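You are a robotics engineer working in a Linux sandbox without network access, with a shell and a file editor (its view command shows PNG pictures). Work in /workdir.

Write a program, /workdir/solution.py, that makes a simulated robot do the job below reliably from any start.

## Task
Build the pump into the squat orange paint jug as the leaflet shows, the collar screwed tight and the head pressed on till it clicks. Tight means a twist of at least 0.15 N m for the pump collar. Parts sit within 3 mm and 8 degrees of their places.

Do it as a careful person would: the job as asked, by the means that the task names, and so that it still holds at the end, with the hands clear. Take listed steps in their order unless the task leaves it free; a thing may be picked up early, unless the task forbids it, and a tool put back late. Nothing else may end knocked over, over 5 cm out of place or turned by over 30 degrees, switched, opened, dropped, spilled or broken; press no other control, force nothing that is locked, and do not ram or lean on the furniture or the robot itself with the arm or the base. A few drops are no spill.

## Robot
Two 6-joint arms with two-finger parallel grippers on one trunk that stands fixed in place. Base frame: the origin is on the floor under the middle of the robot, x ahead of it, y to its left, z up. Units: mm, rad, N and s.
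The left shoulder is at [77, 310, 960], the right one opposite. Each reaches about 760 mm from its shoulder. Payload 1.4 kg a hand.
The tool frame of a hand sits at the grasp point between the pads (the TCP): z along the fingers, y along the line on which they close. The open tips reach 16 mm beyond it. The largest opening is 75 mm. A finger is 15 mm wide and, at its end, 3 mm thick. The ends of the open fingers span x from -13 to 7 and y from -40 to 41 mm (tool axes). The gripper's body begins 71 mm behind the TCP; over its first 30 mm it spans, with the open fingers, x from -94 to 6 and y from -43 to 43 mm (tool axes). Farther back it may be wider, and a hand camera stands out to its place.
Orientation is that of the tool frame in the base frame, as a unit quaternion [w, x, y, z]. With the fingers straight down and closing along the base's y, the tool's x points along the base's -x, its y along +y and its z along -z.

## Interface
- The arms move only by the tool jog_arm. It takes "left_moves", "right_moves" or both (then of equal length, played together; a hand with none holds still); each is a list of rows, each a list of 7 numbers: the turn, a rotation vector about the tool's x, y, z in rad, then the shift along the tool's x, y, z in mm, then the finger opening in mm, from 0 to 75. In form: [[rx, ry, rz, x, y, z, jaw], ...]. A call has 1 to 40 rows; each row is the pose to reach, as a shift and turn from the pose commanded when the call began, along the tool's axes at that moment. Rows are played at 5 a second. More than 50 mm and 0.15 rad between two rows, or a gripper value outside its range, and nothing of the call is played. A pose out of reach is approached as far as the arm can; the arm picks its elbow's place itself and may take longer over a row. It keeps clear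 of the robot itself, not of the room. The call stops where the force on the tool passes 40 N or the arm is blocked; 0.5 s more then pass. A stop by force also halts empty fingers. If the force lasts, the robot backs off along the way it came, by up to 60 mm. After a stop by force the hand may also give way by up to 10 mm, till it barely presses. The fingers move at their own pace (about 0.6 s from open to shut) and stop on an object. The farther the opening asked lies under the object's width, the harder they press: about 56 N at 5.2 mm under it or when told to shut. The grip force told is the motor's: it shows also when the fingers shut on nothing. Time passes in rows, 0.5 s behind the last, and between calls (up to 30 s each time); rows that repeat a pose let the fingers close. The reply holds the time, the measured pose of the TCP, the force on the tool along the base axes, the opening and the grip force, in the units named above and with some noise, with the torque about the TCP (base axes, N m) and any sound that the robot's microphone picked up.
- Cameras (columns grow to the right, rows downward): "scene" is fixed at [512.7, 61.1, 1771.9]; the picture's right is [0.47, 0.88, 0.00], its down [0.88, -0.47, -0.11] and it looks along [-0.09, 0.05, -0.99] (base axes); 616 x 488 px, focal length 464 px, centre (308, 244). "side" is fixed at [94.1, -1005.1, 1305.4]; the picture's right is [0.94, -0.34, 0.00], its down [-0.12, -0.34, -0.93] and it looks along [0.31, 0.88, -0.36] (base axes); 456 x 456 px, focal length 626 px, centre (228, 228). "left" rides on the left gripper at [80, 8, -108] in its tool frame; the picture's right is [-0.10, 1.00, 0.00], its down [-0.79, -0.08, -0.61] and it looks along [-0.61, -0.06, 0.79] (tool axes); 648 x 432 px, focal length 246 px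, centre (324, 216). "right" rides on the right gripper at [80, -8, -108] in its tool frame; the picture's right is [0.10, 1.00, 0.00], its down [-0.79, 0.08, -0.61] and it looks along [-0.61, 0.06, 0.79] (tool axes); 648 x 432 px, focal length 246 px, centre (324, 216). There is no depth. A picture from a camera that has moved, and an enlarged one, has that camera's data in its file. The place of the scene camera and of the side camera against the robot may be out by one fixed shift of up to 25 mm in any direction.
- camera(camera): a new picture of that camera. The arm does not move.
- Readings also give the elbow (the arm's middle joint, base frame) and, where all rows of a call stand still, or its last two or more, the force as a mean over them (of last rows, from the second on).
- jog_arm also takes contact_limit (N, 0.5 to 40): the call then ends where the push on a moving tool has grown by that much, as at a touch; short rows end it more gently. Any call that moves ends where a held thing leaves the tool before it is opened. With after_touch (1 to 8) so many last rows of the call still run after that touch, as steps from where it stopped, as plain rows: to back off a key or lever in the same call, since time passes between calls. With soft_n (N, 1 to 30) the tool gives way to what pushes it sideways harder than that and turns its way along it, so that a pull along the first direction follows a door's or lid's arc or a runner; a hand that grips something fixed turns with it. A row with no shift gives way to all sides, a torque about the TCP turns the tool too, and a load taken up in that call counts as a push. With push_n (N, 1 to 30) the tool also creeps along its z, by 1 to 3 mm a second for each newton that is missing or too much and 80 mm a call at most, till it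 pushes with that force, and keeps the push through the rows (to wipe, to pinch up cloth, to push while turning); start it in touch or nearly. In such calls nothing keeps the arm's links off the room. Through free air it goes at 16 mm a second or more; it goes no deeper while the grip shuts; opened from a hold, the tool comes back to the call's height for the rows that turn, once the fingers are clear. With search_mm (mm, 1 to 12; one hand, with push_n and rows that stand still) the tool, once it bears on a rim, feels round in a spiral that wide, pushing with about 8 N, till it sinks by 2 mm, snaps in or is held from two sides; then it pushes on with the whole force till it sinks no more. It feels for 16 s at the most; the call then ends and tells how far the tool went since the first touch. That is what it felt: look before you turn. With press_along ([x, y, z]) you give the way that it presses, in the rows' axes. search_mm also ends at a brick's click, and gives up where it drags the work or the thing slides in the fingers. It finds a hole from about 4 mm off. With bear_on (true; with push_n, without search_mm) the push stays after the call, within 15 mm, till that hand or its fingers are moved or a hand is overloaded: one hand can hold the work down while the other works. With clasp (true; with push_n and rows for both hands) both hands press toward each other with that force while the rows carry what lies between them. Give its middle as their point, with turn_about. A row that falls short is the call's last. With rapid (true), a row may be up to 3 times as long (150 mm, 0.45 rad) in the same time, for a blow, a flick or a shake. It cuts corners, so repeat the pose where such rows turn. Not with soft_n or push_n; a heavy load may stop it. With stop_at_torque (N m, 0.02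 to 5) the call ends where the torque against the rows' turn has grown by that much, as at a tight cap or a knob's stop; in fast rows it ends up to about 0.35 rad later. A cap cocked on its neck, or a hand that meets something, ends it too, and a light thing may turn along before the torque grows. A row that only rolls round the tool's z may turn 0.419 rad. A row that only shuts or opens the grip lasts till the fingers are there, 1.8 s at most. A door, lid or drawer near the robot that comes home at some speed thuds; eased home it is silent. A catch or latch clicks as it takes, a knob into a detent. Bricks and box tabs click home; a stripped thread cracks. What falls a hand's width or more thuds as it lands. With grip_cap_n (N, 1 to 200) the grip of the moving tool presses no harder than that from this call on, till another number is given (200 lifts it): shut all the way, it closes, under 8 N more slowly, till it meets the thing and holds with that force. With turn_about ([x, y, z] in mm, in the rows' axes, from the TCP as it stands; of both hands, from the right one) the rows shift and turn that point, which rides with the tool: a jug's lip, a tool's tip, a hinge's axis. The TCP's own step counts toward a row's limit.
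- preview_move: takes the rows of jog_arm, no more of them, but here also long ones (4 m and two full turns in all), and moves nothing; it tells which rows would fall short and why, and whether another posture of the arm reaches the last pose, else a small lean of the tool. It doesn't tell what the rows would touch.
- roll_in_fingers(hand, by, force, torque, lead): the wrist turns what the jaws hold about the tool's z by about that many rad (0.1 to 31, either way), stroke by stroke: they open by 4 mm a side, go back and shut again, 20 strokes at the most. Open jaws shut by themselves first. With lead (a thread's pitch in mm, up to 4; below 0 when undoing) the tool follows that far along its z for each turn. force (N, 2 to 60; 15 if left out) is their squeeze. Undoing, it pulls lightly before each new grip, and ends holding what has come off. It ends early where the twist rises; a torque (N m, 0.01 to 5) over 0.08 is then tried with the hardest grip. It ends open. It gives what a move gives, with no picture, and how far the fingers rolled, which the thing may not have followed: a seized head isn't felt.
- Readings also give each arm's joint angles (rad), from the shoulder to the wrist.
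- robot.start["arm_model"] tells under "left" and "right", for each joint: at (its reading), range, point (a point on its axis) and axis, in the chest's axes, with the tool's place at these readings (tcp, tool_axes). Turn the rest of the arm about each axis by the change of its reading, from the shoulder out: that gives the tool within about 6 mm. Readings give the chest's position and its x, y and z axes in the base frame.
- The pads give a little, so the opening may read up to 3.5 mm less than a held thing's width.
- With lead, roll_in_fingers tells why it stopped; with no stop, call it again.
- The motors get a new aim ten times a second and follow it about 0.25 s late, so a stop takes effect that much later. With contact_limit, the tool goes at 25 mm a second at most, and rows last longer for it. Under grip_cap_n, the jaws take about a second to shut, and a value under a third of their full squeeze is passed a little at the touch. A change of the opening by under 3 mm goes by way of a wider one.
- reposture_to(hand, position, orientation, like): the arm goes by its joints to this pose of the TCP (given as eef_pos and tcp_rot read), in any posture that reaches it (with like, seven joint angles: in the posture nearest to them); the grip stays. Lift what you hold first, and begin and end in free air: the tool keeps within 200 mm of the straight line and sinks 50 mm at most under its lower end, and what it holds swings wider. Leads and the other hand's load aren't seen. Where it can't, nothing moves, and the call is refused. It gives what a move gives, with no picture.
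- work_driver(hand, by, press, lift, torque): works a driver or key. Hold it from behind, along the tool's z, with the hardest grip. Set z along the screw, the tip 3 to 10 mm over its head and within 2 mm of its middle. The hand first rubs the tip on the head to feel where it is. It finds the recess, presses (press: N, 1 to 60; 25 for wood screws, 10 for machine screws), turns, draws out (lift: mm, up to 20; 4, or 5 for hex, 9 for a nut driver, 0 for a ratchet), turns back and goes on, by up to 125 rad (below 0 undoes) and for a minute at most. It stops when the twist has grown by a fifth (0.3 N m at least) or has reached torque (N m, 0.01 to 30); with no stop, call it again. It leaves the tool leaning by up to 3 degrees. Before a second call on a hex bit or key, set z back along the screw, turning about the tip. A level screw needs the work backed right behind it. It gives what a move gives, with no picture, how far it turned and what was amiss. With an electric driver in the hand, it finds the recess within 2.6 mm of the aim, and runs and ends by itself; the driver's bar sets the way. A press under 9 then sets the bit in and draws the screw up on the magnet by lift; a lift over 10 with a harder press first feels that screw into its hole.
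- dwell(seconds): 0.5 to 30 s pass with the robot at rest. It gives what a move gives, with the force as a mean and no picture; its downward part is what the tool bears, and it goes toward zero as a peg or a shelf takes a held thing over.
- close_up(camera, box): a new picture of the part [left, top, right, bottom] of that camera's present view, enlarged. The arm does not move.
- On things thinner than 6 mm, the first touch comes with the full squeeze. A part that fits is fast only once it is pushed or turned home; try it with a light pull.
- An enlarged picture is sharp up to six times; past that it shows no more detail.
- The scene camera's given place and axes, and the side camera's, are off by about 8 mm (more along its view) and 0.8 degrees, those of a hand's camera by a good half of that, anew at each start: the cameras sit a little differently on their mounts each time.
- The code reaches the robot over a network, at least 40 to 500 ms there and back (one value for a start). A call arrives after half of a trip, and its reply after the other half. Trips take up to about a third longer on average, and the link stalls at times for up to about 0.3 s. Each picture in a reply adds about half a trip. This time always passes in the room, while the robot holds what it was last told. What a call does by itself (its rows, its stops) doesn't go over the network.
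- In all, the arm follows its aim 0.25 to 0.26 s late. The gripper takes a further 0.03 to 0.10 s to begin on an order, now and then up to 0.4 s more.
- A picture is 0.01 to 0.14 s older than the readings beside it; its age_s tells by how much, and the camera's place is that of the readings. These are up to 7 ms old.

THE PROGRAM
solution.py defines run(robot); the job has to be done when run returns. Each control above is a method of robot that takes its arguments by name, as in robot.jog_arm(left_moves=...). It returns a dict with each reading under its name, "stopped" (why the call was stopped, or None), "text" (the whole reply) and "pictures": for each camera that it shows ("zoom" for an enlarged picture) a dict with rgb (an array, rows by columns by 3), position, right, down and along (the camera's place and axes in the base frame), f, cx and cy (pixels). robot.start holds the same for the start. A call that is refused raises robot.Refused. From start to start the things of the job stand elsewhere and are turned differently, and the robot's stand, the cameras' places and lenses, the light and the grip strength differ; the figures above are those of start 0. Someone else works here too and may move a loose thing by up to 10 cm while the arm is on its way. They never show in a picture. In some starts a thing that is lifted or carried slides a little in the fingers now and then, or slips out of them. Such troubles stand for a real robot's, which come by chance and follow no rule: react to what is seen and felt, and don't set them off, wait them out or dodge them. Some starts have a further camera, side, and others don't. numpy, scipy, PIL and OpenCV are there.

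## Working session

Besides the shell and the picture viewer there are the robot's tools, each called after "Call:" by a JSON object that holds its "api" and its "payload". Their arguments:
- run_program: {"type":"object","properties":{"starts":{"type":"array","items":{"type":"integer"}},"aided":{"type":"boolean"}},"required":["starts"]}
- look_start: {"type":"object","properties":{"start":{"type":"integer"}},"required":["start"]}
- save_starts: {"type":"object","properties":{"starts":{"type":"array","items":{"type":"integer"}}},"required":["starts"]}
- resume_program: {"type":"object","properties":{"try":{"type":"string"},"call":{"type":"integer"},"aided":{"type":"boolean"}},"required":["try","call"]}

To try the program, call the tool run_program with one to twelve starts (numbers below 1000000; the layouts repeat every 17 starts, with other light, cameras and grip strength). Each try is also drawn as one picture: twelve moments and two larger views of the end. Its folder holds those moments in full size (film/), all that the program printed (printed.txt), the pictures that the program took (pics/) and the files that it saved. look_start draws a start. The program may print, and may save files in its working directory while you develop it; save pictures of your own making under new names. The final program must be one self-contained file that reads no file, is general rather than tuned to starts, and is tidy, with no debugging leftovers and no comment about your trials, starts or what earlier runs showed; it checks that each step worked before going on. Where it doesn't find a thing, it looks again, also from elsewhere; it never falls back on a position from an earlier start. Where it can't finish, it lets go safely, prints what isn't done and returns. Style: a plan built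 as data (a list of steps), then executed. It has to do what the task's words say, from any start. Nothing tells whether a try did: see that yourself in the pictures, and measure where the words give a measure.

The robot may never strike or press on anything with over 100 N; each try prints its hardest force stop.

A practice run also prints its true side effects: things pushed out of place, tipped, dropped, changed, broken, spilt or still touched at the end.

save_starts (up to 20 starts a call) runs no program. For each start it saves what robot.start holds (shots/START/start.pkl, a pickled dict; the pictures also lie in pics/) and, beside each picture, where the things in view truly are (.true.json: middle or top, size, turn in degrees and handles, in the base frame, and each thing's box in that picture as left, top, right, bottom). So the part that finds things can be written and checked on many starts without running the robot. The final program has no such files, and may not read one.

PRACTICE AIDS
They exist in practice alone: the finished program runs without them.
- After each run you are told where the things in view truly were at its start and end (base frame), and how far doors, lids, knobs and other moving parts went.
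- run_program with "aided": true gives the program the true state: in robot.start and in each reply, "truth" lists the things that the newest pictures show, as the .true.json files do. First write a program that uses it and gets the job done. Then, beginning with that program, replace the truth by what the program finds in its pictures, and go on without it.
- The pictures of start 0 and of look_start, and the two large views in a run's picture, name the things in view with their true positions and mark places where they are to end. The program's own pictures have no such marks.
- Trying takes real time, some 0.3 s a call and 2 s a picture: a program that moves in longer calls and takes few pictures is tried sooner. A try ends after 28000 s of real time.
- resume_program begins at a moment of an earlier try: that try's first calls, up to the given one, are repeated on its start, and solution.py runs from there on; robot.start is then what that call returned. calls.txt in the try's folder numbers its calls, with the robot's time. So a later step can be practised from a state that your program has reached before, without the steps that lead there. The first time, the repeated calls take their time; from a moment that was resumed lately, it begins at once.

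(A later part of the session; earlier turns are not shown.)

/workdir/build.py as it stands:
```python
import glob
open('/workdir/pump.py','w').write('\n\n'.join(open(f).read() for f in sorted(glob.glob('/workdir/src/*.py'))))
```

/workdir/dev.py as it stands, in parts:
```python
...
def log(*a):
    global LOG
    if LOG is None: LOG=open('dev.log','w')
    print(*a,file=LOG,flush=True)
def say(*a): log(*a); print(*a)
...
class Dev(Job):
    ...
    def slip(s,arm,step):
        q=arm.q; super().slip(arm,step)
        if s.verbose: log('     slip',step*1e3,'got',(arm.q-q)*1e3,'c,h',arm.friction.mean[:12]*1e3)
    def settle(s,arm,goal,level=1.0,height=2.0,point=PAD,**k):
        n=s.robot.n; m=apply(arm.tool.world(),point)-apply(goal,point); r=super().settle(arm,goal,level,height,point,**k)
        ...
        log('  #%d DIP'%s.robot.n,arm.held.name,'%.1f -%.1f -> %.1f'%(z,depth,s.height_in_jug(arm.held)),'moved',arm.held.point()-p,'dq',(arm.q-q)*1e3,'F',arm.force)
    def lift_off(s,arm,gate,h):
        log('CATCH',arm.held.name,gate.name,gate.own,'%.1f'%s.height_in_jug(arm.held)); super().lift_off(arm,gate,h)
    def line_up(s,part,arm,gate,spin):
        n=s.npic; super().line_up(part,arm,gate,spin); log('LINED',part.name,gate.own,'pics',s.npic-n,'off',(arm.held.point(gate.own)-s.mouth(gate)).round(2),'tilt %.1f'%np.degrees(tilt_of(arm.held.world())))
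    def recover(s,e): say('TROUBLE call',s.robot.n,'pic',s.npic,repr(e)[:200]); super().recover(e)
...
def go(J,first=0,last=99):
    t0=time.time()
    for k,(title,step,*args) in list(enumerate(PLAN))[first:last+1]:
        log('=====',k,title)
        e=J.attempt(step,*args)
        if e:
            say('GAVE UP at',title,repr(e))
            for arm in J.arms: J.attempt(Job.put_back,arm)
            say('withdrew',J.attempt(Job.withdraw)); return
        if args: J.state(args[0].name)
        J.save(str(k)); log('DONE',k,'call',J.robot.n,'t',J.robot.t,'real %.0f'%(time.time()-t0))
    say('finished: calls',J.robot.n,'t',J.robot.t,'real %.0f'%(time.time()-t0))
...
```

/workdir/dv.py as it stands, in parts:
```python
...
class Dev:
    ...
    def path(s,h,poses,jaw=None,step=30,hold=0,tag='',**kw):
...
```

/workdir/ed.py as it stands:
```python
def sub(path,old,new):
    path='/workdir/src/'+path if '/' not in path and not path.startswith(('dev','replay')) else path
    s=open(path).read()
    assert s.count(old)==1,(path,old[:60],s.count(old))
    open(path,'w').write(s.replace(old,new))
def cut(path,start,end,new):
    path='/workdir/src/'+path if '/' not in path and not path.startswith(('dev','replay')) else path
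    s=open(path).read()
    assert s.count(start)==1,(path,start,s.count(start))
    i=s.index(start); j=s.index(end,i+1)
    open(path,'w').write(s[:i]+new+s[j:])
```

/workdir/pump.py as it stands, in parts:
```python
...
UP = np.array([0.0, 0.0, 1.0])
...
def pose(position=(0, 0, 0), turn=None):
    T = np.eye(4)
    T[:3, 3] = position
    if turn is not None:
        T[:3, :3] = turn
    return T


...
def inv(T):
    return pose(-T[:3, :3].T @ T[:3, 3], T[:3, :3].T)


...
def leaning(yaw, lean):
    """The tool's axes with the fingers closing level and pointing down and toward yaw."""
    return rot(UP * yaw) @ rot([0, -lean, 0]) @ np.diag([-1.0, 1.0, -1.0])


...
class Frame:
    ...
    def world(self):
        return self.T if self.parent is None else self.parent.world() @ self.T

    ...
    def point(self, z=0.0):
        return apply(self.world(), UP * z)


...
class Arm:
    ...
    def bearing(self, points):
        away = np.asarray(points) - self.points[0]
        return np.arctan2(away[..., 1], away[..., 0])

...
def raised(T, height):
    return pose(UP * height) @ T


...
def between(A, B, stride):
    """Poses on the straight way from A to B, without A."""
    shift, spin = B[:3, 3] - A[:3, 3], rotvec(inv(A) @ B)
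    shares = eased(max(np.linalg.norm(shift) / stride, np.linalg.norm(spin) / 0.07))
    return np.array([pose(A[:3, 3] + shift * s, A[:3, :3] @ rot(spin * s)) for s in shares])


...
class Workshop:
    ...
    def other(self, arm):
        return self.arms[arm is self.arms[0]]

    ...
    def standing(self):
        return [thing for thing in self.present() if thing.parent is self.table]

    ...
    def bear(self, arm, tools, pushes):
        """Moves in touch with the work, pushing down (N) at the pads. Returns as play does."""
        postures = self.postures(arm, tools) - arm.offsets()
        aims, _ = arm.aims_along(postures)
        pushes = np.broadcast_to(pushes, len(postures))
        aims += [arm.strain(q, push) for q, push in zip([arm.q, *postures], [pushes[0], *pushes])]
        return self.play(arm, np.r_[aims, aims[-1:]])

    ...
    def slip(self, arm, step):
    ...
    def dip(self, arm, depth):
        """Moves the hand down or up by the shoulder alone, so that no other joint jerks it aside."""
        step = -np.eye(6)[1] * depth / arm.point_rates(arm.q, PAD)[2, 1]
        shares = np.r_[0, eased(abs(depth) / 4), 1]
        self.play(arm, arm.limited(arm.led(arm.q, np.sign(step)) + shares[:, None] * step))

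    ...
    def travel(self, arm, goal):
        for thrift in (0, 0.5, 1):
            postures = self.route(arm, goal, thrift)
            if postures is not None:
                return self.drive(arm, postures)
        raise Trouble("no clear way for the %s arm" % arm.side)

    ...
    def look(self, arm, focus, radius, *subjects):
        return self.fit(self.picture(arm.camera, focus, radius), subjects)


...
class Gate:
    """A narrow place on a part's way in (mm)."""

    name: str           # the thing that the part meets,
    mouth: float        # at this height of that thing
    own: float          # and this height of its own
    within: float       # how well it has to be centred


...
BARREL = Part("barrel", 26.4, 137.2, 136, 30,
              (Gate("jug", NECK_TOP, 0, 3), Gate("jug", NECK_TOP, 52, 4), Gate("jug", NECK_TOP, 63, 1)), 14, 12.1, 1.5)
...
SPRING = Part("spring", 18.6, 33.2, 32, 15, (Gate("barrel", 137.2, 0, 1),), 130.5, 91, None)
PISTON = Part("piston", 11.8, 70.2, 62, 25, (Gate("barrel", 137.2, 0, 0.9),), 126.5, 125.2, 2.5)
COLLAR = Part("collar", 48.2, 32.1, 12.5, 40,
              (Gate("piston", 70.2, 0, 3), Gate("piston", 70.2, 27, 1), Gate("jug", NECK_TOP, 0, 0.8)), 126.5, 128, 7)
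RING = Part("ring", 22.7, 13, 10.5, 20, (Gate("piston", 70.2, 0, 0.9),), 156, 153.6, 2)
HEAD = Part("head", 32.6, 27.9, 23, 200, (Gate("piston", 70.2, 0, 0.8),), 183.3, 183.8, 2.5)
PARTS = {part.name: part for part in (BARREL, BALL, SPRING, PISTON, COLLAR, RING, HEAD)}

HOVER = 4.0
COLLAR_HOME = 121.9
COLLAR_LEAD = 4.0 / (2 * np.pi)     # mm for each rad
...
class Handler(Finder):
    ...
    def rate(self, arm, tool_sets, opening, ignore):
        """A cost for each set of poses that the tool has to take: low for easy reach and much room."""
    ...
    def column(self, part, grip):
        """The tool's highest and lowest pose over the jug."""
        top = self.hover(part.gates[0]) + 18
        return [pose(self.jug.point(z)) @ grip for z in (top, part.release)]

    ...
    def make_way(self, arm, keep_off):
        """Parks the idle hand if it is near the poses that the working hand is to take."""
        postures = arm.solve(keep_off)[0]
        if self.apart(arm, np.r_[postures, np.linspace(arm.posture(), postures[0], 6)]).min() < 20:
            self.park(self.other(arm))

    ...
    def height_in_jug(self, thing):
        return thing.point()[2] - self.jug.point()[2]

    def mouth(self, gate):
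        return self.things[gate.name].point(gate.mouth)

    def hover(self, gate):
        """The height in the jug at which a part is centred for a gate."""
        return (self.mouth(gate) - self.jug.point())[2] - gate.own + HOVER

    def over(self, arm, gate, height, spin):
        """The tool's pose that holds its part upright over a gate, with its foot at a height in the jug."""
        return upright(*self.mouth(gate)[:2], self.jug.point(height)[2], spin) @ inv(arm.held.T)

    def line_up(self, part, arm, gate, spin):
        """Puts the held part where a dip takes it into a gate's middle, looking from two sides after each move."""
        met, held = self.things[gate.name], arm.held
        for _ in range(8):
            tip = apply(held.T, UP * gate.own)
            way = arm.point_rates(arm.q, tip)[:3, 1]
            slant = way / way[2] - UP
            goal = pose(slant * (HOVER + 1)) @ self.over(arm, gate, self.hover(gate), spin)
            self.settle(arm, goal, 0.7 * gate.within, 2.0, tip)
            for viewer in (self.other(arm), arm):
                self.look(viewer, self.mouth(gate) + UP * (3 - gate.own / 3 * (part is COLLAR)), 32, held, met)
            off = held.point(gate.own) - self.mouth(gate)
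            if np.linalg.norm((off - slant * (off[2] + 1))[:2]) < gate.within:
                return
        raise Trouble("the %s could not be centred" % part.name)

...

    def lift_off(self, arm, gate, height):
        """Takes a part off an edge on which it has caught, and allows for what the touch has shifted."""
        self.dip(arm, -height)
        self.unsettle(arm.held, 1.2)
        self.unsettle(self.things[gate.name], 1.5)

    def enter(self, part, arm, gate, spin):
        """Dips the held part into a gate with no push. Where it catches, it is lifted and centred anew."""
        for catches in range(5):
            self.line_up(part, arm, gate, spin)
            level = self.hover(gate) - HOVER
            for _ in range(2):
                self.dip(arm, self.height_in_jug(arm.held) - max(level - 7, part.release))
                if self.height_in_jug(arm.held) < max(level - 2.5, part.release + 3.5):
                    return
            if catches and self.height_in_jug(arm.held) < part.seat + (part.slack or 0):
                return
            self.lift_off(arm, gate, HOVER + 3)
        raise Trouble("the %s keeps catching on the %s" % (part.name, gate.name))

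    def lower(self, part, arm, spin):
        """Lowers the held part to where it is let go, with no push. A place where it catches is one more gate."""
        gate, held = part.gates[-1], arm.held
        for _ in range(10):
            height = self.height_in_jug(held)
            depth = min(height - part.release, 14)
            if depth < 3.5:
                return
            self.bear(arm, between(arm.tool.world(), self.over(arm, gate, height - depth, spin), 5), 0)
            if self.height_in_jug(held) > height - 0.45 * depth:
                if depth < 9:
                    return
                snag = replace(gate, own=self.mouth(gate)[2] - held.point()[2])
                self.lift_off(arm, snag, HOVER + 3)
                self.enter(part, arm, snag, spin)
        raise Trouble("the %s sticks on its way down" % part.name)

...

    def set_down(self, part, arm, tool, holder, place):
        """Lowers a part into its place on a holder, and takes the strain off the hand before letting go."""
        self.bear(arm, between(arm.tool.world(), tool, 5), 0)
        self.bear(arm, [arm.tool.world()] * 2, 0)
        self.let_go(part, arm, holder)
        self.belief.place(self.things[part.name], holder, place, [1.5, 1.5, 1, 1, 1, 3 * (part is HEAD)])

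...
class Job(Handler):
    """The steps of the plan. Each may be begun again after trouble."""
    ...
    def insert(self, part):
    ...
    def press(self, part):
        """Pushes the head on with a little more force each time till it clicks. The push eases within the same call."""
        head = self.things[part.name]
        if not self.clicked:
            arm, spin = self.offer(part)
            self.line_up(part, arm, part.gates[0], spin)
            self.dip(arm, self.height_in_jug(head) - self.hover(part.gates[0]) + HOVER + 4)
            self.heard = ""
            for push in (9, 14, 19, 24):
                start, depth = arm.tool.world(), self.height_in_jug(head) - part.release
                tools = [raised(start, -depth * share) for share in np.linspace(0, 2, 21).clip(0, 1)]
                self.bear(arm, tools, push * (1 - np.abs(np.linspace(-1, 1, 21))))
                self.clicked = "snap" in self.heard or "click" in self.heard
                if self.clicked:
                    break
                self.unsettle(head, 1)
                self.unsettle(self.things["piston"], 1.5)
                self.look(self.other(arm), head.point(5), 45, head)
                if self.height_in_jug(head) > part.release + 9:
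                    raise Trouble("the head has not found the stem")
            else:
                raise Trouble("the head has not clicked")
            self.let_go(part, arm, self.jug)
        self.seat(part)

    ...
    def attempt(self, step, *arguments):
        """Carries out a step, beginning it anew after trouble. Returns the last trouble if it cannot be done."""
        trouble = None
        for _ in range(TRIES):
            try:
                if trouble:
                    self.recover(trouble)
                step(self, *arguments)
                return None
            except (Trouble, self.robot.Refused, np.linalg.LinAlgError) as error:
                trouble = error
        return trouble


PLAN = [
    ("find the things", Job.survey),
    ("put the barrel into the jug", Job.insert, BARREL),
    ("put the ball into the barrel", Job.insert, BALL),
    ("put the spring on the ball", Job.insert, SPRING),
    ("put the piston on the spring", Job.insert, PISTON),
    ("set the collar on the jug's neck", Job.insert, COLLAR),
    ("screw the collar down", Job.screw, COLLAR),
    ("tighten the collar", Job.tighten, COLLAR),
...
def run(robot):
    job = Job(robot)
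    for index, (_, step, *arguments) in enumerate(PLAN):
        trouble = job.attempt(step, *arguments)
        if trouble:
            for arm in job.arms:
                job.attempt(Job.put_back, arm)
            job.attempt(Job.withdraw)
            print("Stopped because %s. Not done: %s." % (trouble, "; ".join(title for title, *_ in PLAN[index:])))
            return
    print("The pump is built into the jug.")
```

```bash
cd /workdir && python3 - <<'EOF'
from ed import *
g='g_job.py'
sub(g,'''    within: float       # how well it has to be centred
''','''    within: float       # how well it has to be centred,
    hover: float = 4.0  # and how far over the mouth that is done
''')
sub(g,'HOVER = 4.0\n','')
sub(g,'(Gate("piston", 70.2, 0, 0.8),), 183.3','(Gate("piston", 70.2, 0, 0.8, 8),), 183.3')
sub(g,'top = self.hover(part.gates[0]) + 18','top = self.level(part.gates[0]) + 22')
cut(g,'    def hover(self, gate):','    def over(','''    def level(self, gate):
        """The height in the jug at which a part meets a gate."""
        return (self.mouth(gate) - self.jug.point())[2] - gate.own

''')
sub(g,'goal = pose(slant * (HOVER + 1)) @ self.over(arm, gate, self.hover(gate), spin)','goal = pose(slant * (gate.hover + 1)) @ self.over(arm, gate, self.level(gate) + gate.hover, spin)')
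sub(g,'''            for viewer in (self.other(arm), arm):
                self.look(viewer, self.mouth(gate) + UP * (3 - gate.own / 3 * (part is COLLAR)), 32, held, met)
''','''            for viewer in (self.other(arm), arm):
                focus = self.mouth(gate) + UP * (gate.hover - 1 - gate.own / 3 * (part is COLLAR))
                self.look(viewer, focus, 32, held, met)
''')
sub(g,'level = self.hover(gate) - HOVER','level = self.level(gate)')
sub(g,'self.lift_off(arm, gate, HOVER + 3)','self.lift_off(arm, gate)')
sub(g,'self.lift_off(arm, snag, HOVER + 3)','self.lift_off(arm, snag)')
sub(g,'def lift_off(self, arm, gate, height):','def lift_off(self, arm, gate):')
sub(g,'        self.dip(arm, -height)\n','        self.dip(arm, -gate.hover - 3)\n')
sub(g,'self.height_in_jug(head) - self.hover(part.gates[0]) + HOVER + 4)','self.height_in_jug(head) - self.level(part.gates[0]) + 4)')
sub(g,'''    def set_down(self, part, arm, tool, holder, place):
''','''    def lay_down(self, arm):
        """Lowers what a hand holds onto a free place between the things till it touches, and lets go."""
        thing = arm.held
        if thing is None:
            return
        taken = np.array([other.point() for other in self.standing()])
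        spots = np.array([a + (b - a) * share for a in taken for b in taken for share in (0.3, 0.5)])
        tools = [pose(spot, leaning(arm.bearing(spot), 0.6)) for spot in spots]
        costs = self.rate(arm, [[raised(T, 180)] for T in tools], 75, ()) - cdist(spots, taken).min(1) / 10
        low = tools[costs.argmin()]
        self.make_way(arm, [raised(low, 180), low])
        self.travel(arm, raised(low, 180))
        for height in range(170, 10, -10):
            self.bear(arm, between(arm.tool.world(), raised(low, height), 5), 0)
            if arm.tool.point()[2] > low[2, 3] + height + 9:
                break
        self.set_down(PARTS[thing.name], arm, arm.tool.world(), self.table, inv(self.table.world()) @ thing.world())

    def set_down(self, part, arm, tool, holder, place):
''')
sub(g,'''                trouble = error
        return trouble
''','''                trouble = error
        return trouble

    def give_up(self):
        """Lets go of what the hands hold, in its own place if that can be done, and takes them clear."""
        for step in (Job.put_back, Job.lay_down):
            for arm in self.arms:
                self.missing.clear()
                self.attempt(step, arm)
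        self.missing.clear()
        self.attempt(Job.withdraw)
''')
sub(g,'''            for arm in job.arms:
                job.attempt(Job.put_back, arm)
            job.attempt(Job.withdraw)
''','''            job.give_up()
''')
sub('dev.py','def lift_off(s,arm,gate,h):','def lift_off(s,arm,gate):')
sub('dev.py','super().lift_off(arm,gate,h)','super().lift_off(arm,gate)')
sub('dev.py','''            for arm in J.arms: J.attempt(Job.put_back,arm)
            say('withdrew',J.attempt(Job.withdraw)); return''','''            J.give_up(); return''')
sub('dev.py','''        q=arm.q; super().slip(arm,step)
''','''        q=arm.q; super().slip(arm,step)
        if arm.held: s.lowest=min(getattr(s,'lowest',1e9),s.height_in_jug(arm.held))
''')
sub('dev.py',"n=s.npic; super().line_up(part,arm,gate,spin); log('LINED',","n=s.npic; s.lowest=1e3; super().line_up(part,arm,gate,spin); log('LOWEST',part.name,gate.own,'%.1f'%min(s.lowest-s.level(gate),20)); log('LINED',")
EOF
python3 build.py; awk 'length>120' pump.py
cat > probe3.py <<'EOF'
import sys,os; sys.path.insert(0,'/workdir')
from dev import *
def run(robot):
    n=int(os.getcwd().split('start')[-1]); J=Dev(robot)
    if n>=5000: return go(J)
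    J.attempt(Job.survey)
    for part in {4090:(HEAD,RING),4091:(COLLAR,PISTON),4092:(SPRING,BARREL)}[n]:
        say(part.name,J.attempt(Job.pick,part))
        for arm in J.arms: say('lay',J.attempt(Job.lay_down,arm),J.heard)
    J.give_up()
EOF
cp probe3.py solution.py
```

```text
(no output)
```

Call:
{"api": "run_program", "payload": {"starts": [4090,4091,4092,5002,5019,5012,5013,5014,5015,5016,5017,5018]}}

```text
start 4090: the program ran to its end; ended at 173 s after 84 calls; force stops 0; side effects: none; picture: runs/060_start4090/film.png
truly, at the start (base frame, mm): squat paint jug middle [530.0, -43.0, 807.0], turned -74.0 degrees; pump barrel middle [557.0, 209.0, 820.0], turned -86.0 degrees; valve ball middle [507.0, 131.0, 761.0], turned -176.0 degrees; pump spring middle [562.0, 135.0, 769.0], turned -176.0 degrees; pump piston middle [502.0, 205.0, 787.0], turned -176.0 degrees; dose ring middle [475.0, -275.0, 746.0], turned 158.0 degrees; pump collar middle [410.0, -108.0, 756.0], turned -101.0 degrees; pump head middle [555.0, -235.0, 776.0], turned -17.0 degrees; peg block middle [556.0, -229.0, 758.0], turned -107.0 degrees
truly, at the end (base frame, mm): squat paint jug middle [530.0, -44.0, 807.0], turned -74.0 degrees; pump barrel middle [557.0, 209.0, 820.0], turned -86.0 degrees; valve ball middle [507.0, 131.0, 761.0], turned -176.0 degrees; pump spring middle [562.0, 135.0, 769.0], turned -176.0 degrees; pump piston middle [502.0, 205.0, 787.0], turned -176.0 degrees; dose ring middle [481.0, 37.0, 746.0], turned -176.0 degrees; pump collar middle [410.0, -108.0, 756.0], turned -101.0 degrees; pump head middle [471.0, -192.0, 752.0], turned -31.0 degrees; peg block middle [555.0, -230.0, 758.0], turned -106.0 degrees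; drying board middle [534.0, 173.0, 787.0], turned -86.0 degrees
head None
lay None 
lay None 
ring None
lay None 
lay None

start 4091: the program ran to its end; ended at 159 s after 75 calls; force stops 0; side effects: none; picture: runs/060_start4091/film.png
truly, at the start (base frame, mm): squat paint jug middle [555.0, -72.0, 807.0], turned -98.0 degrees; pump barrel middle [520.0, 140.0, 820.0], turned -73.0 degrees; valve ball middle [489.0, 53.0, 761.0], turned -163.0 degrees; pump spring middle [541.0, 68.0, 769.0], turned -163.0 degrees; pump piston middle [467.0, 124.0, 787.0], turned -163.0 degrees; dose ring middle [393.0, -197.0, 746.0], turned -145.0 degrees; pump collar middle [414.0, -104.0, 756.0], turned -53.0 degrees; pump head middle [519.0, -212.0, 776.0], turned -25.0 degrees; peg block middle [522.0, -206.0, 758.0], turned -115.0 degrees; drying board middle [506.0, 99.0, 787.0], turned -73.0 degrees
truly, at the end (base frame, mm): squat paint jug middle [555.0, -72.0, 807.0], turned -98.0 degrees; pump barrel middle [520.0, 140.0, 820.0], turned -73.0 degrees; valve ball middle [489.0, 53.0, 761.0], turned -163.0 degrees; pump spring middle [541.0, 68.0, 769.0], turned -163.0 degrees; pump piston middle [562.0, -7.0, 748.0], turned -148.0 degrees; dose ring middle [393.0, -197.0, 746.0], turned -145.0 degrees; pump collar middle [459.0, -45.0, 756.0], turned -41.0 degrees; pump head middle [519.0, -212.0, 776.0], turned -25.0 degrees; peg block middle [522.0, -206.0, 758.0], turned -115.0 degrees; drying board middle [506.0, 99.0, 787.0], turned -73.0 degrees
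collar None
lay None 
lay None 
piston None
lay None 
lay None

start 4092: the program ran to its end; ended at 153 s after 69 calls; force stops 0; side effects: none; picture: runs/060_start4092/film.png
truly, at the start (base frame, mm): squat paint jug middle [567.0, -79.0, 807.0], turned -56.0 degrees; pump barrel middle [486.0, 187.0, 820.0], turned -85.0 degrees; valve ball middle [438.0, 107.0, 761.0], turned -175.0 degrees; pump spring middle [492.0, 112.0, 769.0], turned -175.0 degrees; pump piston middle [431.0, 182.0, 787.0], turned -175.0 degrees; dose ring middle [487.0, -311.0, 746.0], turned -147.0 degrees; pump collar middle [434.0, -174.0, 756.0], turned -127.0 degrees; pump head middle [573.0, -231.0, 776.0], turned 14.0 degrees; drying board middle [464.0, 150.0, 787.0], turned -85.0 degrees
truly, at the end (base frame, mm): squat paint jug middle [567.0, -79.0, 807.0], turned -56.0 degrees; pump barrel middle [444.0, -79.0, 753.0], turned -130.0 degrees; valve ball middle [436.0, 108.0, 761.0], turned -175.0 degrees; pump spring middle [451.0, -8.0, 757.0], turned 178.0 degrees; pump piston middle [429.0, 182.0, 787.0], turned -175.0 degrees; dose ring middle [487.0, -311.0, 746.0], turned -147.0 degrees; pump collar middle [434.0, -174.0, 756.0], turned -127.0 degrees; pump head middle [573.0, -231.0, 776.0], turned 14.0 degrees; drying board middle [463.0, 150.0, 787.0], turned -85.0 degrees; peg block middle [572.0, -225.0, 758.0], turned -76.0 degrees
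spring None
lay None 
lay None 
barrel None
lay None heard: thud
lay None heard: thud

start 5002: the program ran to its end; ended at 792 s after 376 calls; force stops 0; side effects: none; picture: runs/060_start5002/film.png
truly, at the start (base frame, mm): squat paint jug middle [595.0, -62.0, 807.0], turned -150.0 degrees; pump barrel middle [581.0, 141.0, 820.0], turned -127.0 degrees; valve ball middle [492.0, 114.0, 761.0], turned 143.0 degrees; pump spring middle [536.0, 81.0, 769.0], turned 143.0 degrees; pump piston middle [538.0, 174.0, 787.0], turned 143.0 degrees; dose ring middle [301.0, -88.0, 746.0], turned 142.0 degrees; pump collar middle [372.0, -30.0, 756.0], turned -159.0 degrees; pump head middle [405.0, -137.0, 776.0], turned -28.0 degrees; peg block middle [408.0, -131.0, 758.0], turned -118.0 degrees; drying board middle [540.0, 128.0, 787.0], turned -127.0 degrees
truly, at the end (base frame, mm): squat paint jug middle [594.0, -59.0, 807.0], turned -162.0 degrees; pump barrel middle [594.0, -59.0, 820.0], turned -154.0 degrees; valve ball middle [594.0, -59.0, 821.0], turned 114.0 degrees; pump spring middle [594.0, -58.0, 848.0], turned 111.0 degrees; pump piston middle [594.0, -58.0, 900.0], turned 37.0 degrees; dose ring middle [594.0, -59.0, 900.0], turned 81.0 degrees; pump collar middle [594.0, -59.0, 877.0], turned -22.0 degrees; pump head middle [585.0, -33.0, 936.0], turned -162.0 degrees; peg block middle [409.0, -131.0, 758.0], turned -119.0 degrees; drying board middle [539.0, 128.0, 787.0], turned -126.0 degrees
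SPOUT -83.2 -> -81.9 sd 0.29 label -161.6 off [0.  0.2]
SPOUT -162.9 -> -162.4 sd 0.27 label -161.8 off [-0.4  1. ]
finished: calls 376 t 791.2 real 1268

start 5019: the program ran to its end; ended at 565 s after 331 calls; force stops 0; side effects: none; picture: runs/060_start5019/film.png
truly, at the start (base frame, mm): squat paint jug middle [595.0, -62.0, 807.0], turned -150.0 degrees; pump barrel middle [581.0, 141.0, 820.0], turned -127.0 degrees; valve ball middle [492.0, 114.0, 761.0], turned 143.0 degrees; pump spring middle [536.0, 81.0, 769.0], turned 143.0 degrees; pump piston middle [538.0, 174.0, 787.0], turned 143.0 degrees; dose ring middle [301.0, -88.0, 746.0], turned 142.0 degrees; pump collar middle [372.0, -30.0, 756.0], turned -159.0 degrees; pump head middle [405.0, -137.0, 776.0], turned -28.0 degrees; peg block middle [408.0, -131.0, 758.0], turned -118.0 degrees; drying board middle [540.0, 128.0, 787.0], turned -127.0 degrees
truly, at the end (base frame, mm): squat paint jug middle [595.0, -56.0, 807.0], turned -168.0 degrees; pump barrel middle [596.0, -57.0, 820.0], turned -159.0 degrees; valve ball middle [596.0, -57.0, 821.0], turned 29.0 degrees; pump spring middle [596.0, -57.0, 848.0], turned 113.0 degrees; pump piston middle [596.0, -56.0, 900.0], turned 115.0 degrees; dose ring middle [301.0, -88.0, 746.0], turned 142.0 degrees; pump collar middle [595.0, -56.0, 877.0], turned -27.0 degrees; pump head middle [405.0, -137.0, 776.0], turned -28.0 degrees; peg block middle [408.0, -131.0, 758.0], turned -118.0 degrees; drying board middle [538.0, 128.0, 787.0], turned -126.0 degrees
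TROUBLE call 271 pic 104 Trouble('the right arm was stopped: out of reach')
TROUBLE call 283 pic 115 Trouble('the right arm was stopped: out of reach')
TROUBLE call 295 pic 126 Trouble('the right arm was stopped: out of reach')
TROUBLE call 306 pic 136 Trouble('the right arm was stopped: out of reach')
TROUBLE call 318 pic 147 Trouble('the right arm was stopped: out of reach')
GAVE UP at put the dose ring on the stem Trouble('the right arm was stopped: out of reach')

start 5012: the program ran to its end; ended at 815 s after 401 calls; force stops 0; side effects: none; picture: runs/060_start5012/film.png
truly, at the start (base frame, mm): squat paint jug middle [542.0, -64.0, 807.0], turned -104.0 degrees; pump barrel middle [516.0, 200.0, 820.0], turned -91.0 degrees; valve ball middle [460.0, 125.0, 761.0], turned 179.0 degrees; pump spring middle [515.0, 125.0, 769.0], turned 179.0 degrees; pump piston middle [461.0, 200.0, 787.0], turned 179.0 degrees; dose ring middle [505.0, -167.0, 746.0], turned 159.0 degrees; pump collar middle [410.0, -207.0, 756.0], turned -62.0 degrees; pump head middle [524.0, -274.0, 776.0], turned -38.0 degrees; peg block middle [528.0, -269.0, 758.0], turned -128.0 degrees; drying board middle [491.0, 165.0, 787.0], turned -91.0 degrees
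truly, at the end (base frame, mm): squat paint jug middle [543.0, -60.0, 807.0], turned -112.0 degrees; pump barrel middle [543.0, -60.0, 820.0], turned -120.0 degrees; valve ball middle [543.0, -60.0, 821.0], turned 157.0 degrees; pump spring middle [543.0, -61.0, 848.0], turned 128.0 degrees; pump piston middle [543.0, -60.0, 900.0], turned 123.0 degrees; dose ring middle [543.0, -60.0, 900.0], turned 170.0 degrees; pump collar middle [543.0, -60.0, 877.0], turned 112.0 degrees; pump head middle [518.0, -50.0, 936.0], turned -112.0 degrees; drying board middle [490.0, 165.0, 787.0], turned -90.0 degrees; peg block middle [528.0, -269.0, 758.0], turned -129.0 degrees
TROUBLE call 52 pic 27 Lost('it has lost the barrel')
SPOUT -62.6 -> -60.8 sd 0.30 label -109.5 off [ 0.1 -0.1]
SPOUT -109.4 -> -110.3 sd 0.25 label -109.7 off [-0.1  0.1]
finished: calls 401 t 813.4 real 1368

start 5013: the program ran to its end; ended at 735 s after 372 calls; force stops 0; side effects: none; picture: runs/060_start5013/film.png
truly, at the start (base frame, mm): squat paint jug middle [549.0, -79.0, 807.0], turned -124.0 degrees; pump barrel middle [576.0, 180.0, 820.0], turned -84.0 degrees; valve ball middle [529.0, 99.0, 761.0], turned -174.0 degrees; pump spring middle [584.0, 105.0, 769.0], turned -174.0 degrees; pump piston middle [522.0, 174.0, 787.0], turned -174.0 degrees; dose ring middle [434.0, -278.0, 746.0], turned 178.0 degrees; pump collar middle [429.0, -157.0, 756.0], turned -100.0 degrees; pump head middle [512.0, -261.0, 776.0], turned 15.0 degrees; peg block middle [510.0, -254.0, 758.0], turned -75.0 degrees; drying board middle [555.0, 142.0, 787.0], turned -84.0 degrees
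truly, at the end (base frame, mm): squat paint jug middle [547.0, -78.0, 807.0], turned -134.0 degrees; pump barrel middle [547.0, -79.0, 820.0], turned -122.0 degrees; valve ball middle [547.0, -79.0, 821.0], turned 167.0 degrees; pump spring middle [547.0, -78.0, 848.0], turned 153.0 degrees; pump piston middle [547.0, -79.0, 900.0], turned 78.0 degrees; dose ring middle [547.0, -78.0, 900.0], turned -153.0 degrees; pump collar middle [547.0, -78.0, 877.0], turned 59.0 degrees; pump head middle [528.0, -60.0, 936.0], turned -136.0 degrees; peg block middle [509.0, -254.0, 758.0], turned -74.0 degrees; drying board middle [553.0, 143.0, 787.0], turned -83.0 degrees
SPOUT -67.9 -> -66.3 sd 0.23 label -133.9 off [0.1 0. ]
SPOUT -135.2 -> -135.3 sd 0.22 label -134.1 off [-0.3 -0.2]
finished: calls 372 t 733.7 real 1242

start 5014: the program ran to its end; ended at 688 s after 354 calls; force stops 0; side effects: none; picture: runs/060_start5014/film.png
truly, at the start (base frame, mm): squat paint jug middle [560.0, -56.0, 807.0], turned -100.0 degrees; pump barrel middle [560.0, 160.0, 820.0], turned -102.0 degrees; valve ball middle [490.0, 99.0, 761.0], turned 168.0 degrees; pump spring middle [544.0, 87.0, 769.0], turned 168.0 degrees; pump piston middle [506.0, 172.0, 787.0], turned 168.0 degrees; dose ring middle [552.0, -155.0, 746.0], turned 154.0 degrees; pump collar middle [406.0, -193.0, 756.0], turned -109.0 degrees; pump head middle [571.0, -256.0, 776.0], turned -12.0 degrees; drying board middle [528.0, 131.0, 787.0], turned -102.0 degrees; peg block middle [572.0, -249.0, 758.0], turned -102.0 degrees
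truly, at the end (base frame, mm): squat paint jug middle [557.0, -56.0, 807.0], turned -108.0 degrees; pump barrel middle [557.0, -56.0, 820.0], turned -138.0 degrees; valve ball middle [557.0, -56.0, 821.0], turned -57.0 degrees; pump spring middle [557.0, -55.0, 848.0], turned 142.0 degrees; pump piston middle [557.0, -56.0, 900.0], turned 92.0 degrees; dose ring middle [557.0, -56.0, 900.0], turned 164.0 degrees; pump collar middle [557.0, -56.0, 877.0], turned 92.0 degrees; pump head middle [532.0, -46.0, 936.0], turned -110.0 degrees; peg block middle [571.0, -249.0, 758.0], turned -102.0 degrees; drying board middle [527.0, 132.0, 787.0], turned -101.0 degrees
SPOUT -73.2 -> -71.1 sd 0.31 label -109.9 off [ 0.4 -0.2]
SPOUT -110.6 -> -111.3 sd 0.22 label -109.9 off [-0.1  0.1]
finished: calls 354 t 687.4 real 1207

start 5015: the program ran to its end; ended at 733 s after 371 calls; force stops 0; side effects: none; picture: runs/060_start5015/film.png
truly, at the start (base frame, mm): squat paint jug middle [612.0, -81.0, 807.0], turned -88.0 degrees; pump barrel middle [500.0, 181.0, 820.0], turned -96.0 degrees; valve ball middle [437.0, 112.0, 761.0], turned 174.0 degrees; pump spring middle [492.0, 106.0, 769.0], turned 174.0 degrees; pump piston middle [445.0, 187.0, 787.0], turned 174.0 degrees; dose ring middle [508.0, -175.0, 746.0], turned -169.0 degrees; pump collar middle [442.0, -209.0, 756.0], turned -73.0 degrees; pump head middle [530.0, -267.0, 776.0], turned -4.0 degrees; drying board middle [471.0, 149.0, 787.0], turned -96.0 degrees; peg block middle [531.0, -261.0, 758.0], turned -94.0 degrees
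truly, at the end (base frame, mm): squat paint jug middle [613.0, -76.0, 807.0], turned -105.0 degrees; pump barrel middle [613.0, -76.0, 820.0], turned -130.0 degrees; valve ball middle [613.0, -76.0, 821.0], turned 124.0 degrees; pump spring middle [614.0, -76.0, 848.0], turned 122.0 degrees; pump piston middle [613.0, -76.0, 900.0], turned 52.0 degrees; dose ring middle [613.0, -76.0, 900.0], turned -168.0 degrees; pump collar middle [613.0, -76.0, 877.0], turned 90.0 degrees; pump head middle [587.0, -69.0, 936.0], turned -106.0 degrees; peg block middle [530.0, -261.0, 758.0], turned -94.0 degrees; drying board middle [472.0, 149.0, 787.0], turned -96.0 degrees
SPOUT -58.2 -> -55.5 sd 0.28 label -103.7 off [0.2 0.1]
SPOUT -104.9 -> -105.1 sd 0.23 label -103.9 off [0.1 0.2]
finished: calls 371 t 732.0 real 1268

start 5016: the program ran to its end; ended at 784 s after 378 calls; force stops 0; side effects: none; picture: runs/060_start5016/film.png
truly, at the start (base frame, mm): squat paint jug middle [604.0, -36.0, 807.0], turned -94.0 degrees; pump barrel middle [486.0, 133.0, 820.0], turned -99.0 degrees; valve ball middle [420.0, 68.0, 761.0], turned 171.0 degrees; pump spring middle [474.0, 59.0, 769.0], turned 171.0 degrees; pump piston middle [432.0, 142.0, 787.0], turned 171.0 degrees; dose ring middle [491.0, -246.0, 746.0], turned -158.0 degrees; pump collar middle [521.0, -177.0, 756.0], turned -89.0 degrees; pump head middle [612.0, -182.0, 776.0], turned 9.0 degrees; drying board middle [456.0, 103.0, 787.0], turned -99.0 degrees
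truly, at the end (base frame, mm): squat paint jug middle [604.0, -33.0, 807.0], turned -106.0 degrees; pump barrel middle [604.0, -33.0, 820.0], turned -125.0 degrees; valve ball middle [604.0, -33.0, 821.0], turned 71.0 degrees; pump spring middle [605.0, -34.0, 848.0], turned 142.0 degrees; pump piston middle [604.0, -34.0, 900.0], turned 105.0 degrees; dose ring middle [603.0, -33.0, 900.0], turned -139.0 degrees; pump collar middle [604.0, -33.0, 877.0], turned 86.0 degrees; pump head middle [578.0, -25.0, 937.0], turned -108.0 degrees; drying board middle [455.0, 104.0, 787.0], turned -99.0 degrees
SPOUT -38.2 -> -36.4 sd 0.29 label -106.3 off [0.3 0.1]
SPOUT -108.3 -> -107.9 sd 0.25 label -106.3 off [ 0.5 -0.4]
finished: calls 378 t 782.5 real 1229

start 5017: the program ran to its end; ended at 752 s after 338 calls; force stops 0; side effects: none; picture: runs/060_start5017/film.png
truly, at the start (base frame, mm): squat paint jug middle [601.0, -59.0, 807.0], turned -59.0 degrees; pump barrel middle [483.0, 197.0, 820.0], turned -71.0 degrees; valve ball middle [456.0, 108.0, 761.0], turned -161.0 degrees; pump spring middle [508.0, 126.0, 769.0], turned -161.0 degrees; pump piston middle [431.0, 179.0, 787.0], turned -161.0 degrees; dose ring middle [445.0, -314.0, 746.0], turned 158.0 degrees; pump collar middle [460.0, -72.0, 756.0], turned -90.0 degrees; pump head middle [505.0, -241.0, 776.0], turned -6.0 degrees; drying board middle [471.0, 156.0, 787.0], turned -71.0 degrees; peg block middle [505.0, -234.0, 758.0], turned -96.0 degrees
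truly, at the end (base frame, mm): squat paint jug middle [601.0, -56.0, 807.0], turned -70.0 degrees; pump barrel middle [601.0, -56.0, 820.0], turned -111.0 degrees; valve ball middle [601.0, -56.0, 821.0], turned 153.0 degrees; pump spring middle [601.0, -55.0, 848.0], turned 166.0 degrees; pump piston middle [601.0, -56.0, 900.0], turned 136.0 degrees; dose ring middle [601.0, -56.0, 900.0], turned 177.0 degrees; pump collar middle [601.0, -56.0, 877.0], turned 57.0 degrees; pump head middle [576.0, -64.0, 937.0], turned -72.0 degrees; peg block middle [505.0, -234.0, 758.0], turned -95.0 degrees; drying board middle [470.0, 155.0, 787.0], turned -70.0 degrees
SPOUT -54.3 -> -51.7 sd 0.26 label -70.6 off [0.1 0.2]
SPOUT -72.1 -> -72.0 sd 0.23 label -70.7 off [-0.1 -0. ]
finished: calls 338 t 750.7 real 1214

start 5018: the program ran to its end; ended at 764 s after 391 calls; force stops 0; side effects: none; picture: runs/060_start5018/film.png
truly, at the start (base frame, mm): squat paint jug middle [601.0, -25.0, 807.0], turned -86.0 degrees; pump barrel middle [474.0, 198.0, 820.0], turned -105.0 degrees; valve ball middle [401.0, 139.0, 761.0], turned 165.0 degrees; pump spring middle [455.0, 125.0, 769.0], turned 165.0 degrees; pump piston middle [421.0, 212.0, 787.0], turned 165.0 degrees; dose ring middle [479.0, -302.0, 746.0], turned -172.0 degrees; pump collar middle [488.0, -181.0, 756.0], turned -82.0 degrees; pump head middle [609.0, -184.0, 776.0], turned 18.0 degrees; drying board middle [441.0, 170.0, 787.0], turned -105.0 degrees; peg block middle [607.0, -178.0, 758.0], turned -72.0 degrees
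truly, at the end (base frame, mm): squat paint jug middle [601.0, -16.0, 807.0], turned -104.0 degrees; pump barrel middle [601.0, -17.0, 820.0], turned -161.0 degrees; valve ball middle [601.0, -17.0, 821.0], turned 130.0 degrees; pump spring middle [601.0, -18.0, 848.0], turned 122.0 degrees; pump piston middle [601.0, -16.0, 900.0], turned 14.0 degrees; dose ring middle [601.0, -17.0, 900.0], turned -144.0 degrees; pump collar middle [601.0, -16.0, 877.0], turned 79.0 degrees; pump head middle [575.0, -10.0, 936.0], turned -104.0 degrees; drying board middle [440.0, 170.0, 787.0], turned -105.0 degrees
TROUBLE call 25 pic 14 Trouble('the jug has been moved')
SPOUT -42.5 -> -41.3 sd 0.28 label -101.4 off [-0.2 -0.5]
TROUBLE call 386 pic 136 Lost('it has lost the head')
SPOUT -101.5 -> -101.3 sd 0.23 label -101.5 off [-0.3  0.5]
finished: calls 391 t 763.5 real 1225
```

```bash
cd /workdir; awk '/===== 8/{f=1} f' runs/060_start5019/dev.log | head -48 | cut -c1-420; grep -h LOWEST runs/060_*/dev.log | awk '{k=$2" "$3; if(!(k in m)||$4<m[k])m[k]=$4} END{for(k in m)print k,m[k]}'; grep -h -A2 "LINED head" runs/060_*/dev.log | cut -c1-150
```

```text
===== 8 put the dose ring on the stem
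GRIP ring right lean 50 yaw -10
  #271 EVENT jog_arm ["right hand out of reach, approached as far as the arm can: row 25 (row 25: the arm would meet the robot's body; short by 17.0 mm and 0.017 rad)"]
TROUBLE call 271 pic 104 Trouble('the right arm was stopped: out of reach')
p104 #272 scene f670 0.1s dtool jug:20/1.00 piston:24/0.95 collar:60/0.96 head:42/0.96 board:166/0.94 block:48/0.96
p105 #273 scene f2346 0.2s dtool jug:72/1.00 piston:59/0.97 collar:187/0.95 head:71/0.93 board:233/0.97 block:105/0.84
SPOT jug scene True [593.3 -55.6 739.7] yaw 0 None
p106 #274 scene f670 0.1s dtool jug:20/1.01 piston:24/0.95 collar:60/0.96 head:42/0.96 board:166/0.94 block:48/0.97
p107 #275 scene f4009 0.1s dtool ring:123/0.67
SPOT ring scene False [297.  -87.  739.7] yaw 0 None
p108 #276 left f245 0.1s dtool [0.2 0.  0. ] jug:36/0.96 collar:7/0.86 ring:34/0.96 head:44/0.94 board:149/0.97 block:41/0.93 leftF:64/0.98 leftF:63/1.00
p109 #277 left f1473 0.1s dtool [ 0.2  0.2 -0.4] ring:135/0.96 head:75/0.95 block:130/0.77
SPOT ring left True [297.9 -87.8 739.7] yaw 0 None
p110 #278 scene f670 0.1s dtool jug:20/1.01 piston:24/0.95 collar:60/0.96 head:42/0.95 board:166/0.94 block:48/0.96
p111 #279 scene f2887 0.1s dtool board:728/0.44
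p112 #280 scene f2887 0.2s dtool board:707/0.96
SPOT board scene True [536.2 129.2 739.8] yaw -127 None
p113 #281 scene f670 0.1s dtool jug:20/1.00 piston:24/0.96 collar:60/0.96 head:42/0.96 board:166/0.94 block:48/0.97
p114 #282 scene f3989 0.2s dtool head:236/0.95 block:296/0.92
SPOT block scene True [ 405.9 -129.6  739.8] yaw -118 None
GRIP ring right lean 50 yaw 90
  #283 EVENT jog_arm ["right hand out of reach, approached as far as the arm can: row 3 (row 3: the arm would meet the robot's body; short by 6.0 mm and 0.105 rad)"]
TROUBLE call 283 pic 115 Trouble('the right arm was stopped: out of reach')
p115 #284 scene f670 0.1s dtool jug:20/1.00 piston:24/0.95 collar:60/0.96 head:42/0.96 board:166/0.94 block:48/0.96
p116 #285 scene f2346 0.2s dtool jug:72/1.01 piston:59/0.97 collar:188/0.95 head:71/0.93 board:233/0.97 block:105/0.86
SPOT jug scene True [593.2 -55.5 739.8] yaw 0 None
p117 #286 scene f670 0.1s dtool jug:20/1.00 piston:24/0.95 collar:60/0.96 head:42/0.96 board:166/0.94 block:48/0.96
p118 #287 scene f4009 0.1s dtool ring:123/0.67
SPOT ring scene False [298.3 -87.4 739.8] yaw 0 None
p119 #288 left f245 0.1s dtool [0.2 0.  0.2] jug:36/0.96 collar:7/0.86 ring:34/0.96 head:44/0.93 board:149/0.97 block:41/0.94 leftF:64/0.98 leftF:63/0.99
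p120 #289 left f1473 0.1s dtool [ 0.1  0.5 -0.7] ring:135/0.96 head:64/0.92 block:134/0.78
SPOT ring left True [298.3 -88.2 739.8] yaw 0 None
p121 #290 scene f670 0.1s dtool jug:20/1.00 piston:24/0.95 collar:60/0.96 head:42/0.95 board:166/0.94 block:48/0.96
p122 #291 scene f2887 0.2s dtool board:728/0.43
p123 #292 scene f2887 0.2s dtool board:707/0.96
SPOT board scene True [536.2 129.3 739.8] yaw -126 None
p124 #293 scene f670 0.1s dtool jug:20/1.01 piston:24/0.96 collar:60/0.96 head:42/0.96 board:166/0.94 block:48/0.97
p125 #294 scene f3989 0.2s dtool head:236/0.95 block:300/0.92
SPOT block scene True [ 406.  -129.6  739.8] yaw -118 None
GRIP ring right lean 50 yaw 90
  #295 EVENT jog_arm ["right hand out of reach, approached as far as the arm can: row 3 (row 3: the arm would meet the robot's body; short by 5.0 mm and 0.07 rad)"]
TROUBLE call 295 pic 126 Trouble('the right arm was stopped: out of reach')
p126 #296 scene f670 0.1s dtool jug:20/1.01 piston:24/0.96 collar:60/0.96 head:42/0.96 board:166/0.94 block:48/0.97
p127 #297 scene f2346 0.2s dtool jug:72/1.01 piston:59/0.97 collar:188/0.96 head:71/0.93 board:233/0.97 block:105/0.86
SPOT jug scene True [593.2 -55.5 739.8] yaw 0 None
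p128 #298 scene f670 0.1s dtool jug:20/1.01 piston:24/0.96 collar:60/0.96 head:42/0.96 board:166/0.94 block:48/0.96
p129 #299 scene f4009 0.1s dtool ring:123/0.67
SPOT ring scene False [298.5 -87.4 739.8] yaw 0 None
ring 0 0.2
barrel 81.43712783503236 2.4
barrel 52 2.8
barrel 0 5.2
head 0 6.2
piston 0 1.8
barrel 63 2.1
collar 0 -0.7
ball 0 -0.6
collar 27 1.7
spring 0 2.1
LINED head 0 pics 4 off [-0.1 -0.8  7.9] tilt 0.6
  #348 DIP head 203.4 -11.9 -> 193.3 moved [  0.7  -0.1 -10. ] dq [-1.1 17.1  4.2 -9.  -1.6 -1.2] F [-5.2 -3.2 -0.3]
  #349 bear r 21 push 9 asked [  0.   0. -10.] err [0.9 0.8 3.9] F [-1.2 -0.8  1.5] T10 [-0.3  0.7  0.1] w 31.0
--
LINED head 0 pics 4 off [0.7 0.  8.5] tilt 0.3
  #371 DIP head 203.8 -12.5 -> 193.6 moved [  0.1  -0.1 -10.2] dq [ 0.3 22.1 -4.9  2.   1.5 -0.9] F [0.2 0.2 0.6]
  #372 bear r 21 push 9 asked [  0.    0.  -10.3] err [0.2 0.8 4.3] F [-0.1  0.6  2.2] T10 [0.4 0.3 0.2] w 31.2
--
LINED head 0 pics 2 off [-0.6  0.3  7.7] tilt 0.3
  #345 DIP head 202.8 -11.7 -> 192.9 moved [-0.7 -0.6 -9.9] dq [  0.3   9.1  20.2 -17.4   1.   -1.3] F [-1.8 -1.   0.2]
  #346 bear r 21 push 9 asked [ 0.   0.  -9.6] err [1.2 0.3 3.9] F [1.  0.6 1.4] T10 [-0.1  0.2  0.2] w 30.7
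--
LINED head 0 pics 2 off [-0.3 -0.6  9.2] tilt 0.5
  #327 DIP head 204.5 -13.2 -> 193.7 moved [ -0.6   0.6 -10.8] dq [ 1.7 19.8  2.6 -2.7  0.6  1.3] F [-3.9 -3.6 -1.6]
  #328 bear r 21 push 9 asked [  0.    0.  -10.4] err [ 1.6 -0.1  3.9] F [-0.4  0.1  1.8] T10 [-0.3  0.   0. ] w 31.1
--
LINED head 0 pics 4 off [-0.   0.7  8.5] tilt 0.5
  #341 DIP head 203.9 -12.5 -> 193.7 moved [  0.2  -0.  -10.2] dq [ 0.3 17.   3.5 -6.5  1.4 -1. ] F [-1.5 -1.4  1. ]
  #342 bear r 21 push 9 asked [  0.    0.  -10.4] err [ 1.7 -0.1  4.3] F [-1.9  0.3  1.4] T10 [-0.5  0.3 -0.2] w 30.8
--
LINED head 0 pics 4 off [-0.   0.2  6.5] tilt 0.3
  #350 DIP head 201.8 -10.5 -> 193.3 moved [ 0.  -0.1 -8.5] dq [ 0.  12.   7.3 -9.4  0.5 -0.7] F [ 0.9 -0.2  1.5]
  #351 bear r 21 push 9 asked [  0.   0. -10.] err [1.8 0.  3.1] F [-7.4 -4.3  0.2] T10 [ 0.5 -0.8 -0.4] w 31.1
--
LINED head 0 pics 4 off [-0.2 -0.1  8.7] tilt 0.5
  #307 DIP head 204.2 -12.7 -> 193.1 moved [ -0.2  -0.2 -11. ] dq [-0.3 19.2  0.9 -1.7 -0.8 -0.1] F [-4.6 -3.6 -0.4]
  #308 bear r 21 push 9 asked [ 0.   0.  -9.8] err [2.2 0.2 3.8] F [-3.9 -2.   0.7] T10 [ 0.2  0.4 -0.4] w 30.9
--
LINED head 0 pics 4 off [0.5 0.8 7.1] tilt 0.8
  #357 DIP head 202.6 -11.1 -> 193.8 moved [ 0.8 -0.6 -8.8] dq [-0.4 16.1 -0.  -5.   3.5 -1.2] F [-0.4  0.7  2.1]
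  #358 bear r 21 push 9 asked [  0.    0.  -10.5] err [1.2 1.1 4.4] F [-2.3  0.3  2.1] T10 [ 0.3  0.6 -0.2] w 31.2
```

```bash
cd /workdir && grep -l "out of reach" runs/0[3-6]*/dev.log; for d in runs/0[3-6]*; do n=${d##*start}; if [ $((n%17)) = 4 ] && [ -f $d/dev.log ]; then echo $d $(grep "GRIP ring" $d/dev.log | head -2) $(grep "GRIP collar" $d/dev.log | head -1); fi; done
```

```text
runs/035_start3011/dev.log
runs/060_start5019/dev.log
runs/030_start4 GRIP ring right lean 45 yaw 90 GRIP collar right lean 45 yaw 40
runs/032_start1024 GRIP ring right lean 45 yaw 90 GRIP collar right lean 45 yaw 40
runs/033_start1024 GRIP ring right lean 45 yaw 90 GRIP collar right lean 50 yaw 40
runs/034_start2010 GRIP ring right lean 45 yaw 90 GRIP collar right lean 50 yaw 40
runs/035_start3013 GRIP ring right lean 50 yaw 90 GRIP collar right lean 50 yaw 51
runs/038_start4016 GRIP ring right lean 45 yaw 90 GRIP collar right lean 50 yaw 40
runs/040_start4033 GRIP ring right lean 50 yaw 90 GRIP collar right lean 50 yaw 40
runs/041_start4033
runs/042_start4033
runs/045_start4050 GRIP ring right lean 50 yaw 90 GRIP collar right lean 50 yaw 40
runs/047_start4067 GRIP ring right lean 50 yaw 90 GRIP collar right lean 50 yaw 40
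runs/049_start4084 GRIP ring right lean 45 yaw 90 GRIP collar right lean 50 yaw 40
runs/050_start2010 GRIP ring right lean 45 yaw 90 GRIP collar right lean 50 yaw 40
runs/050_start4033 GRIP ring right lean 50 yaw 90 GRIP collar right lean 50 yaw 40
runs/050_start4101 GRIP ring right lean 45 yaw 90 GRIP collar right lean 50 yaw 40
runs/050_start4118 GRIP ring right lean 50 yaw 90 GRIP collar right lean 50 yaw 40
runs/050_start4135 GRIP ring right lean 50 yaw 90 GRIP collar right lean 50 yaw 40
runs/050_start4152 GRIP ring right lean 45 yaw 90 GRIP collar right lean 50 yaw 40
runs/051_start4033 GRIP ring right lean 50 yaw 90 GRIP collar right lean 50 yaw 40
runs/051_start4152 GRIP ring right lean 45 yaw 90 GRIP collar right lean 50 yaw 40
runs/051_start4169 GRIP ring right lean 50 yaw 90 GRIP collar right lean 50 yaw 40
runs/051_start4186 GRIP ring right lean 50 yaw 90 GRIP collar right lean 50 yaw 40
runs/051_start640020 GRIP ring right lean 50 yaw 90 GRIP collar right lean 50 yaw 40
runs/051_start805005 GRIP ring right lean 45 yaw 90 GRIP collar right lean 50 yaw 40
runs/058_start5002
runs/059_start5002
runs/060_start5002 GRIP ring right lean 45 yaw 90 GRIP collar right lean 50 yaw 40
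runs/060_start5019 GRIP ring right lean 50 yaw -10 GRIP ring right lean 50 yaw 90 GRIP collar right lean 50 yaw 40
```

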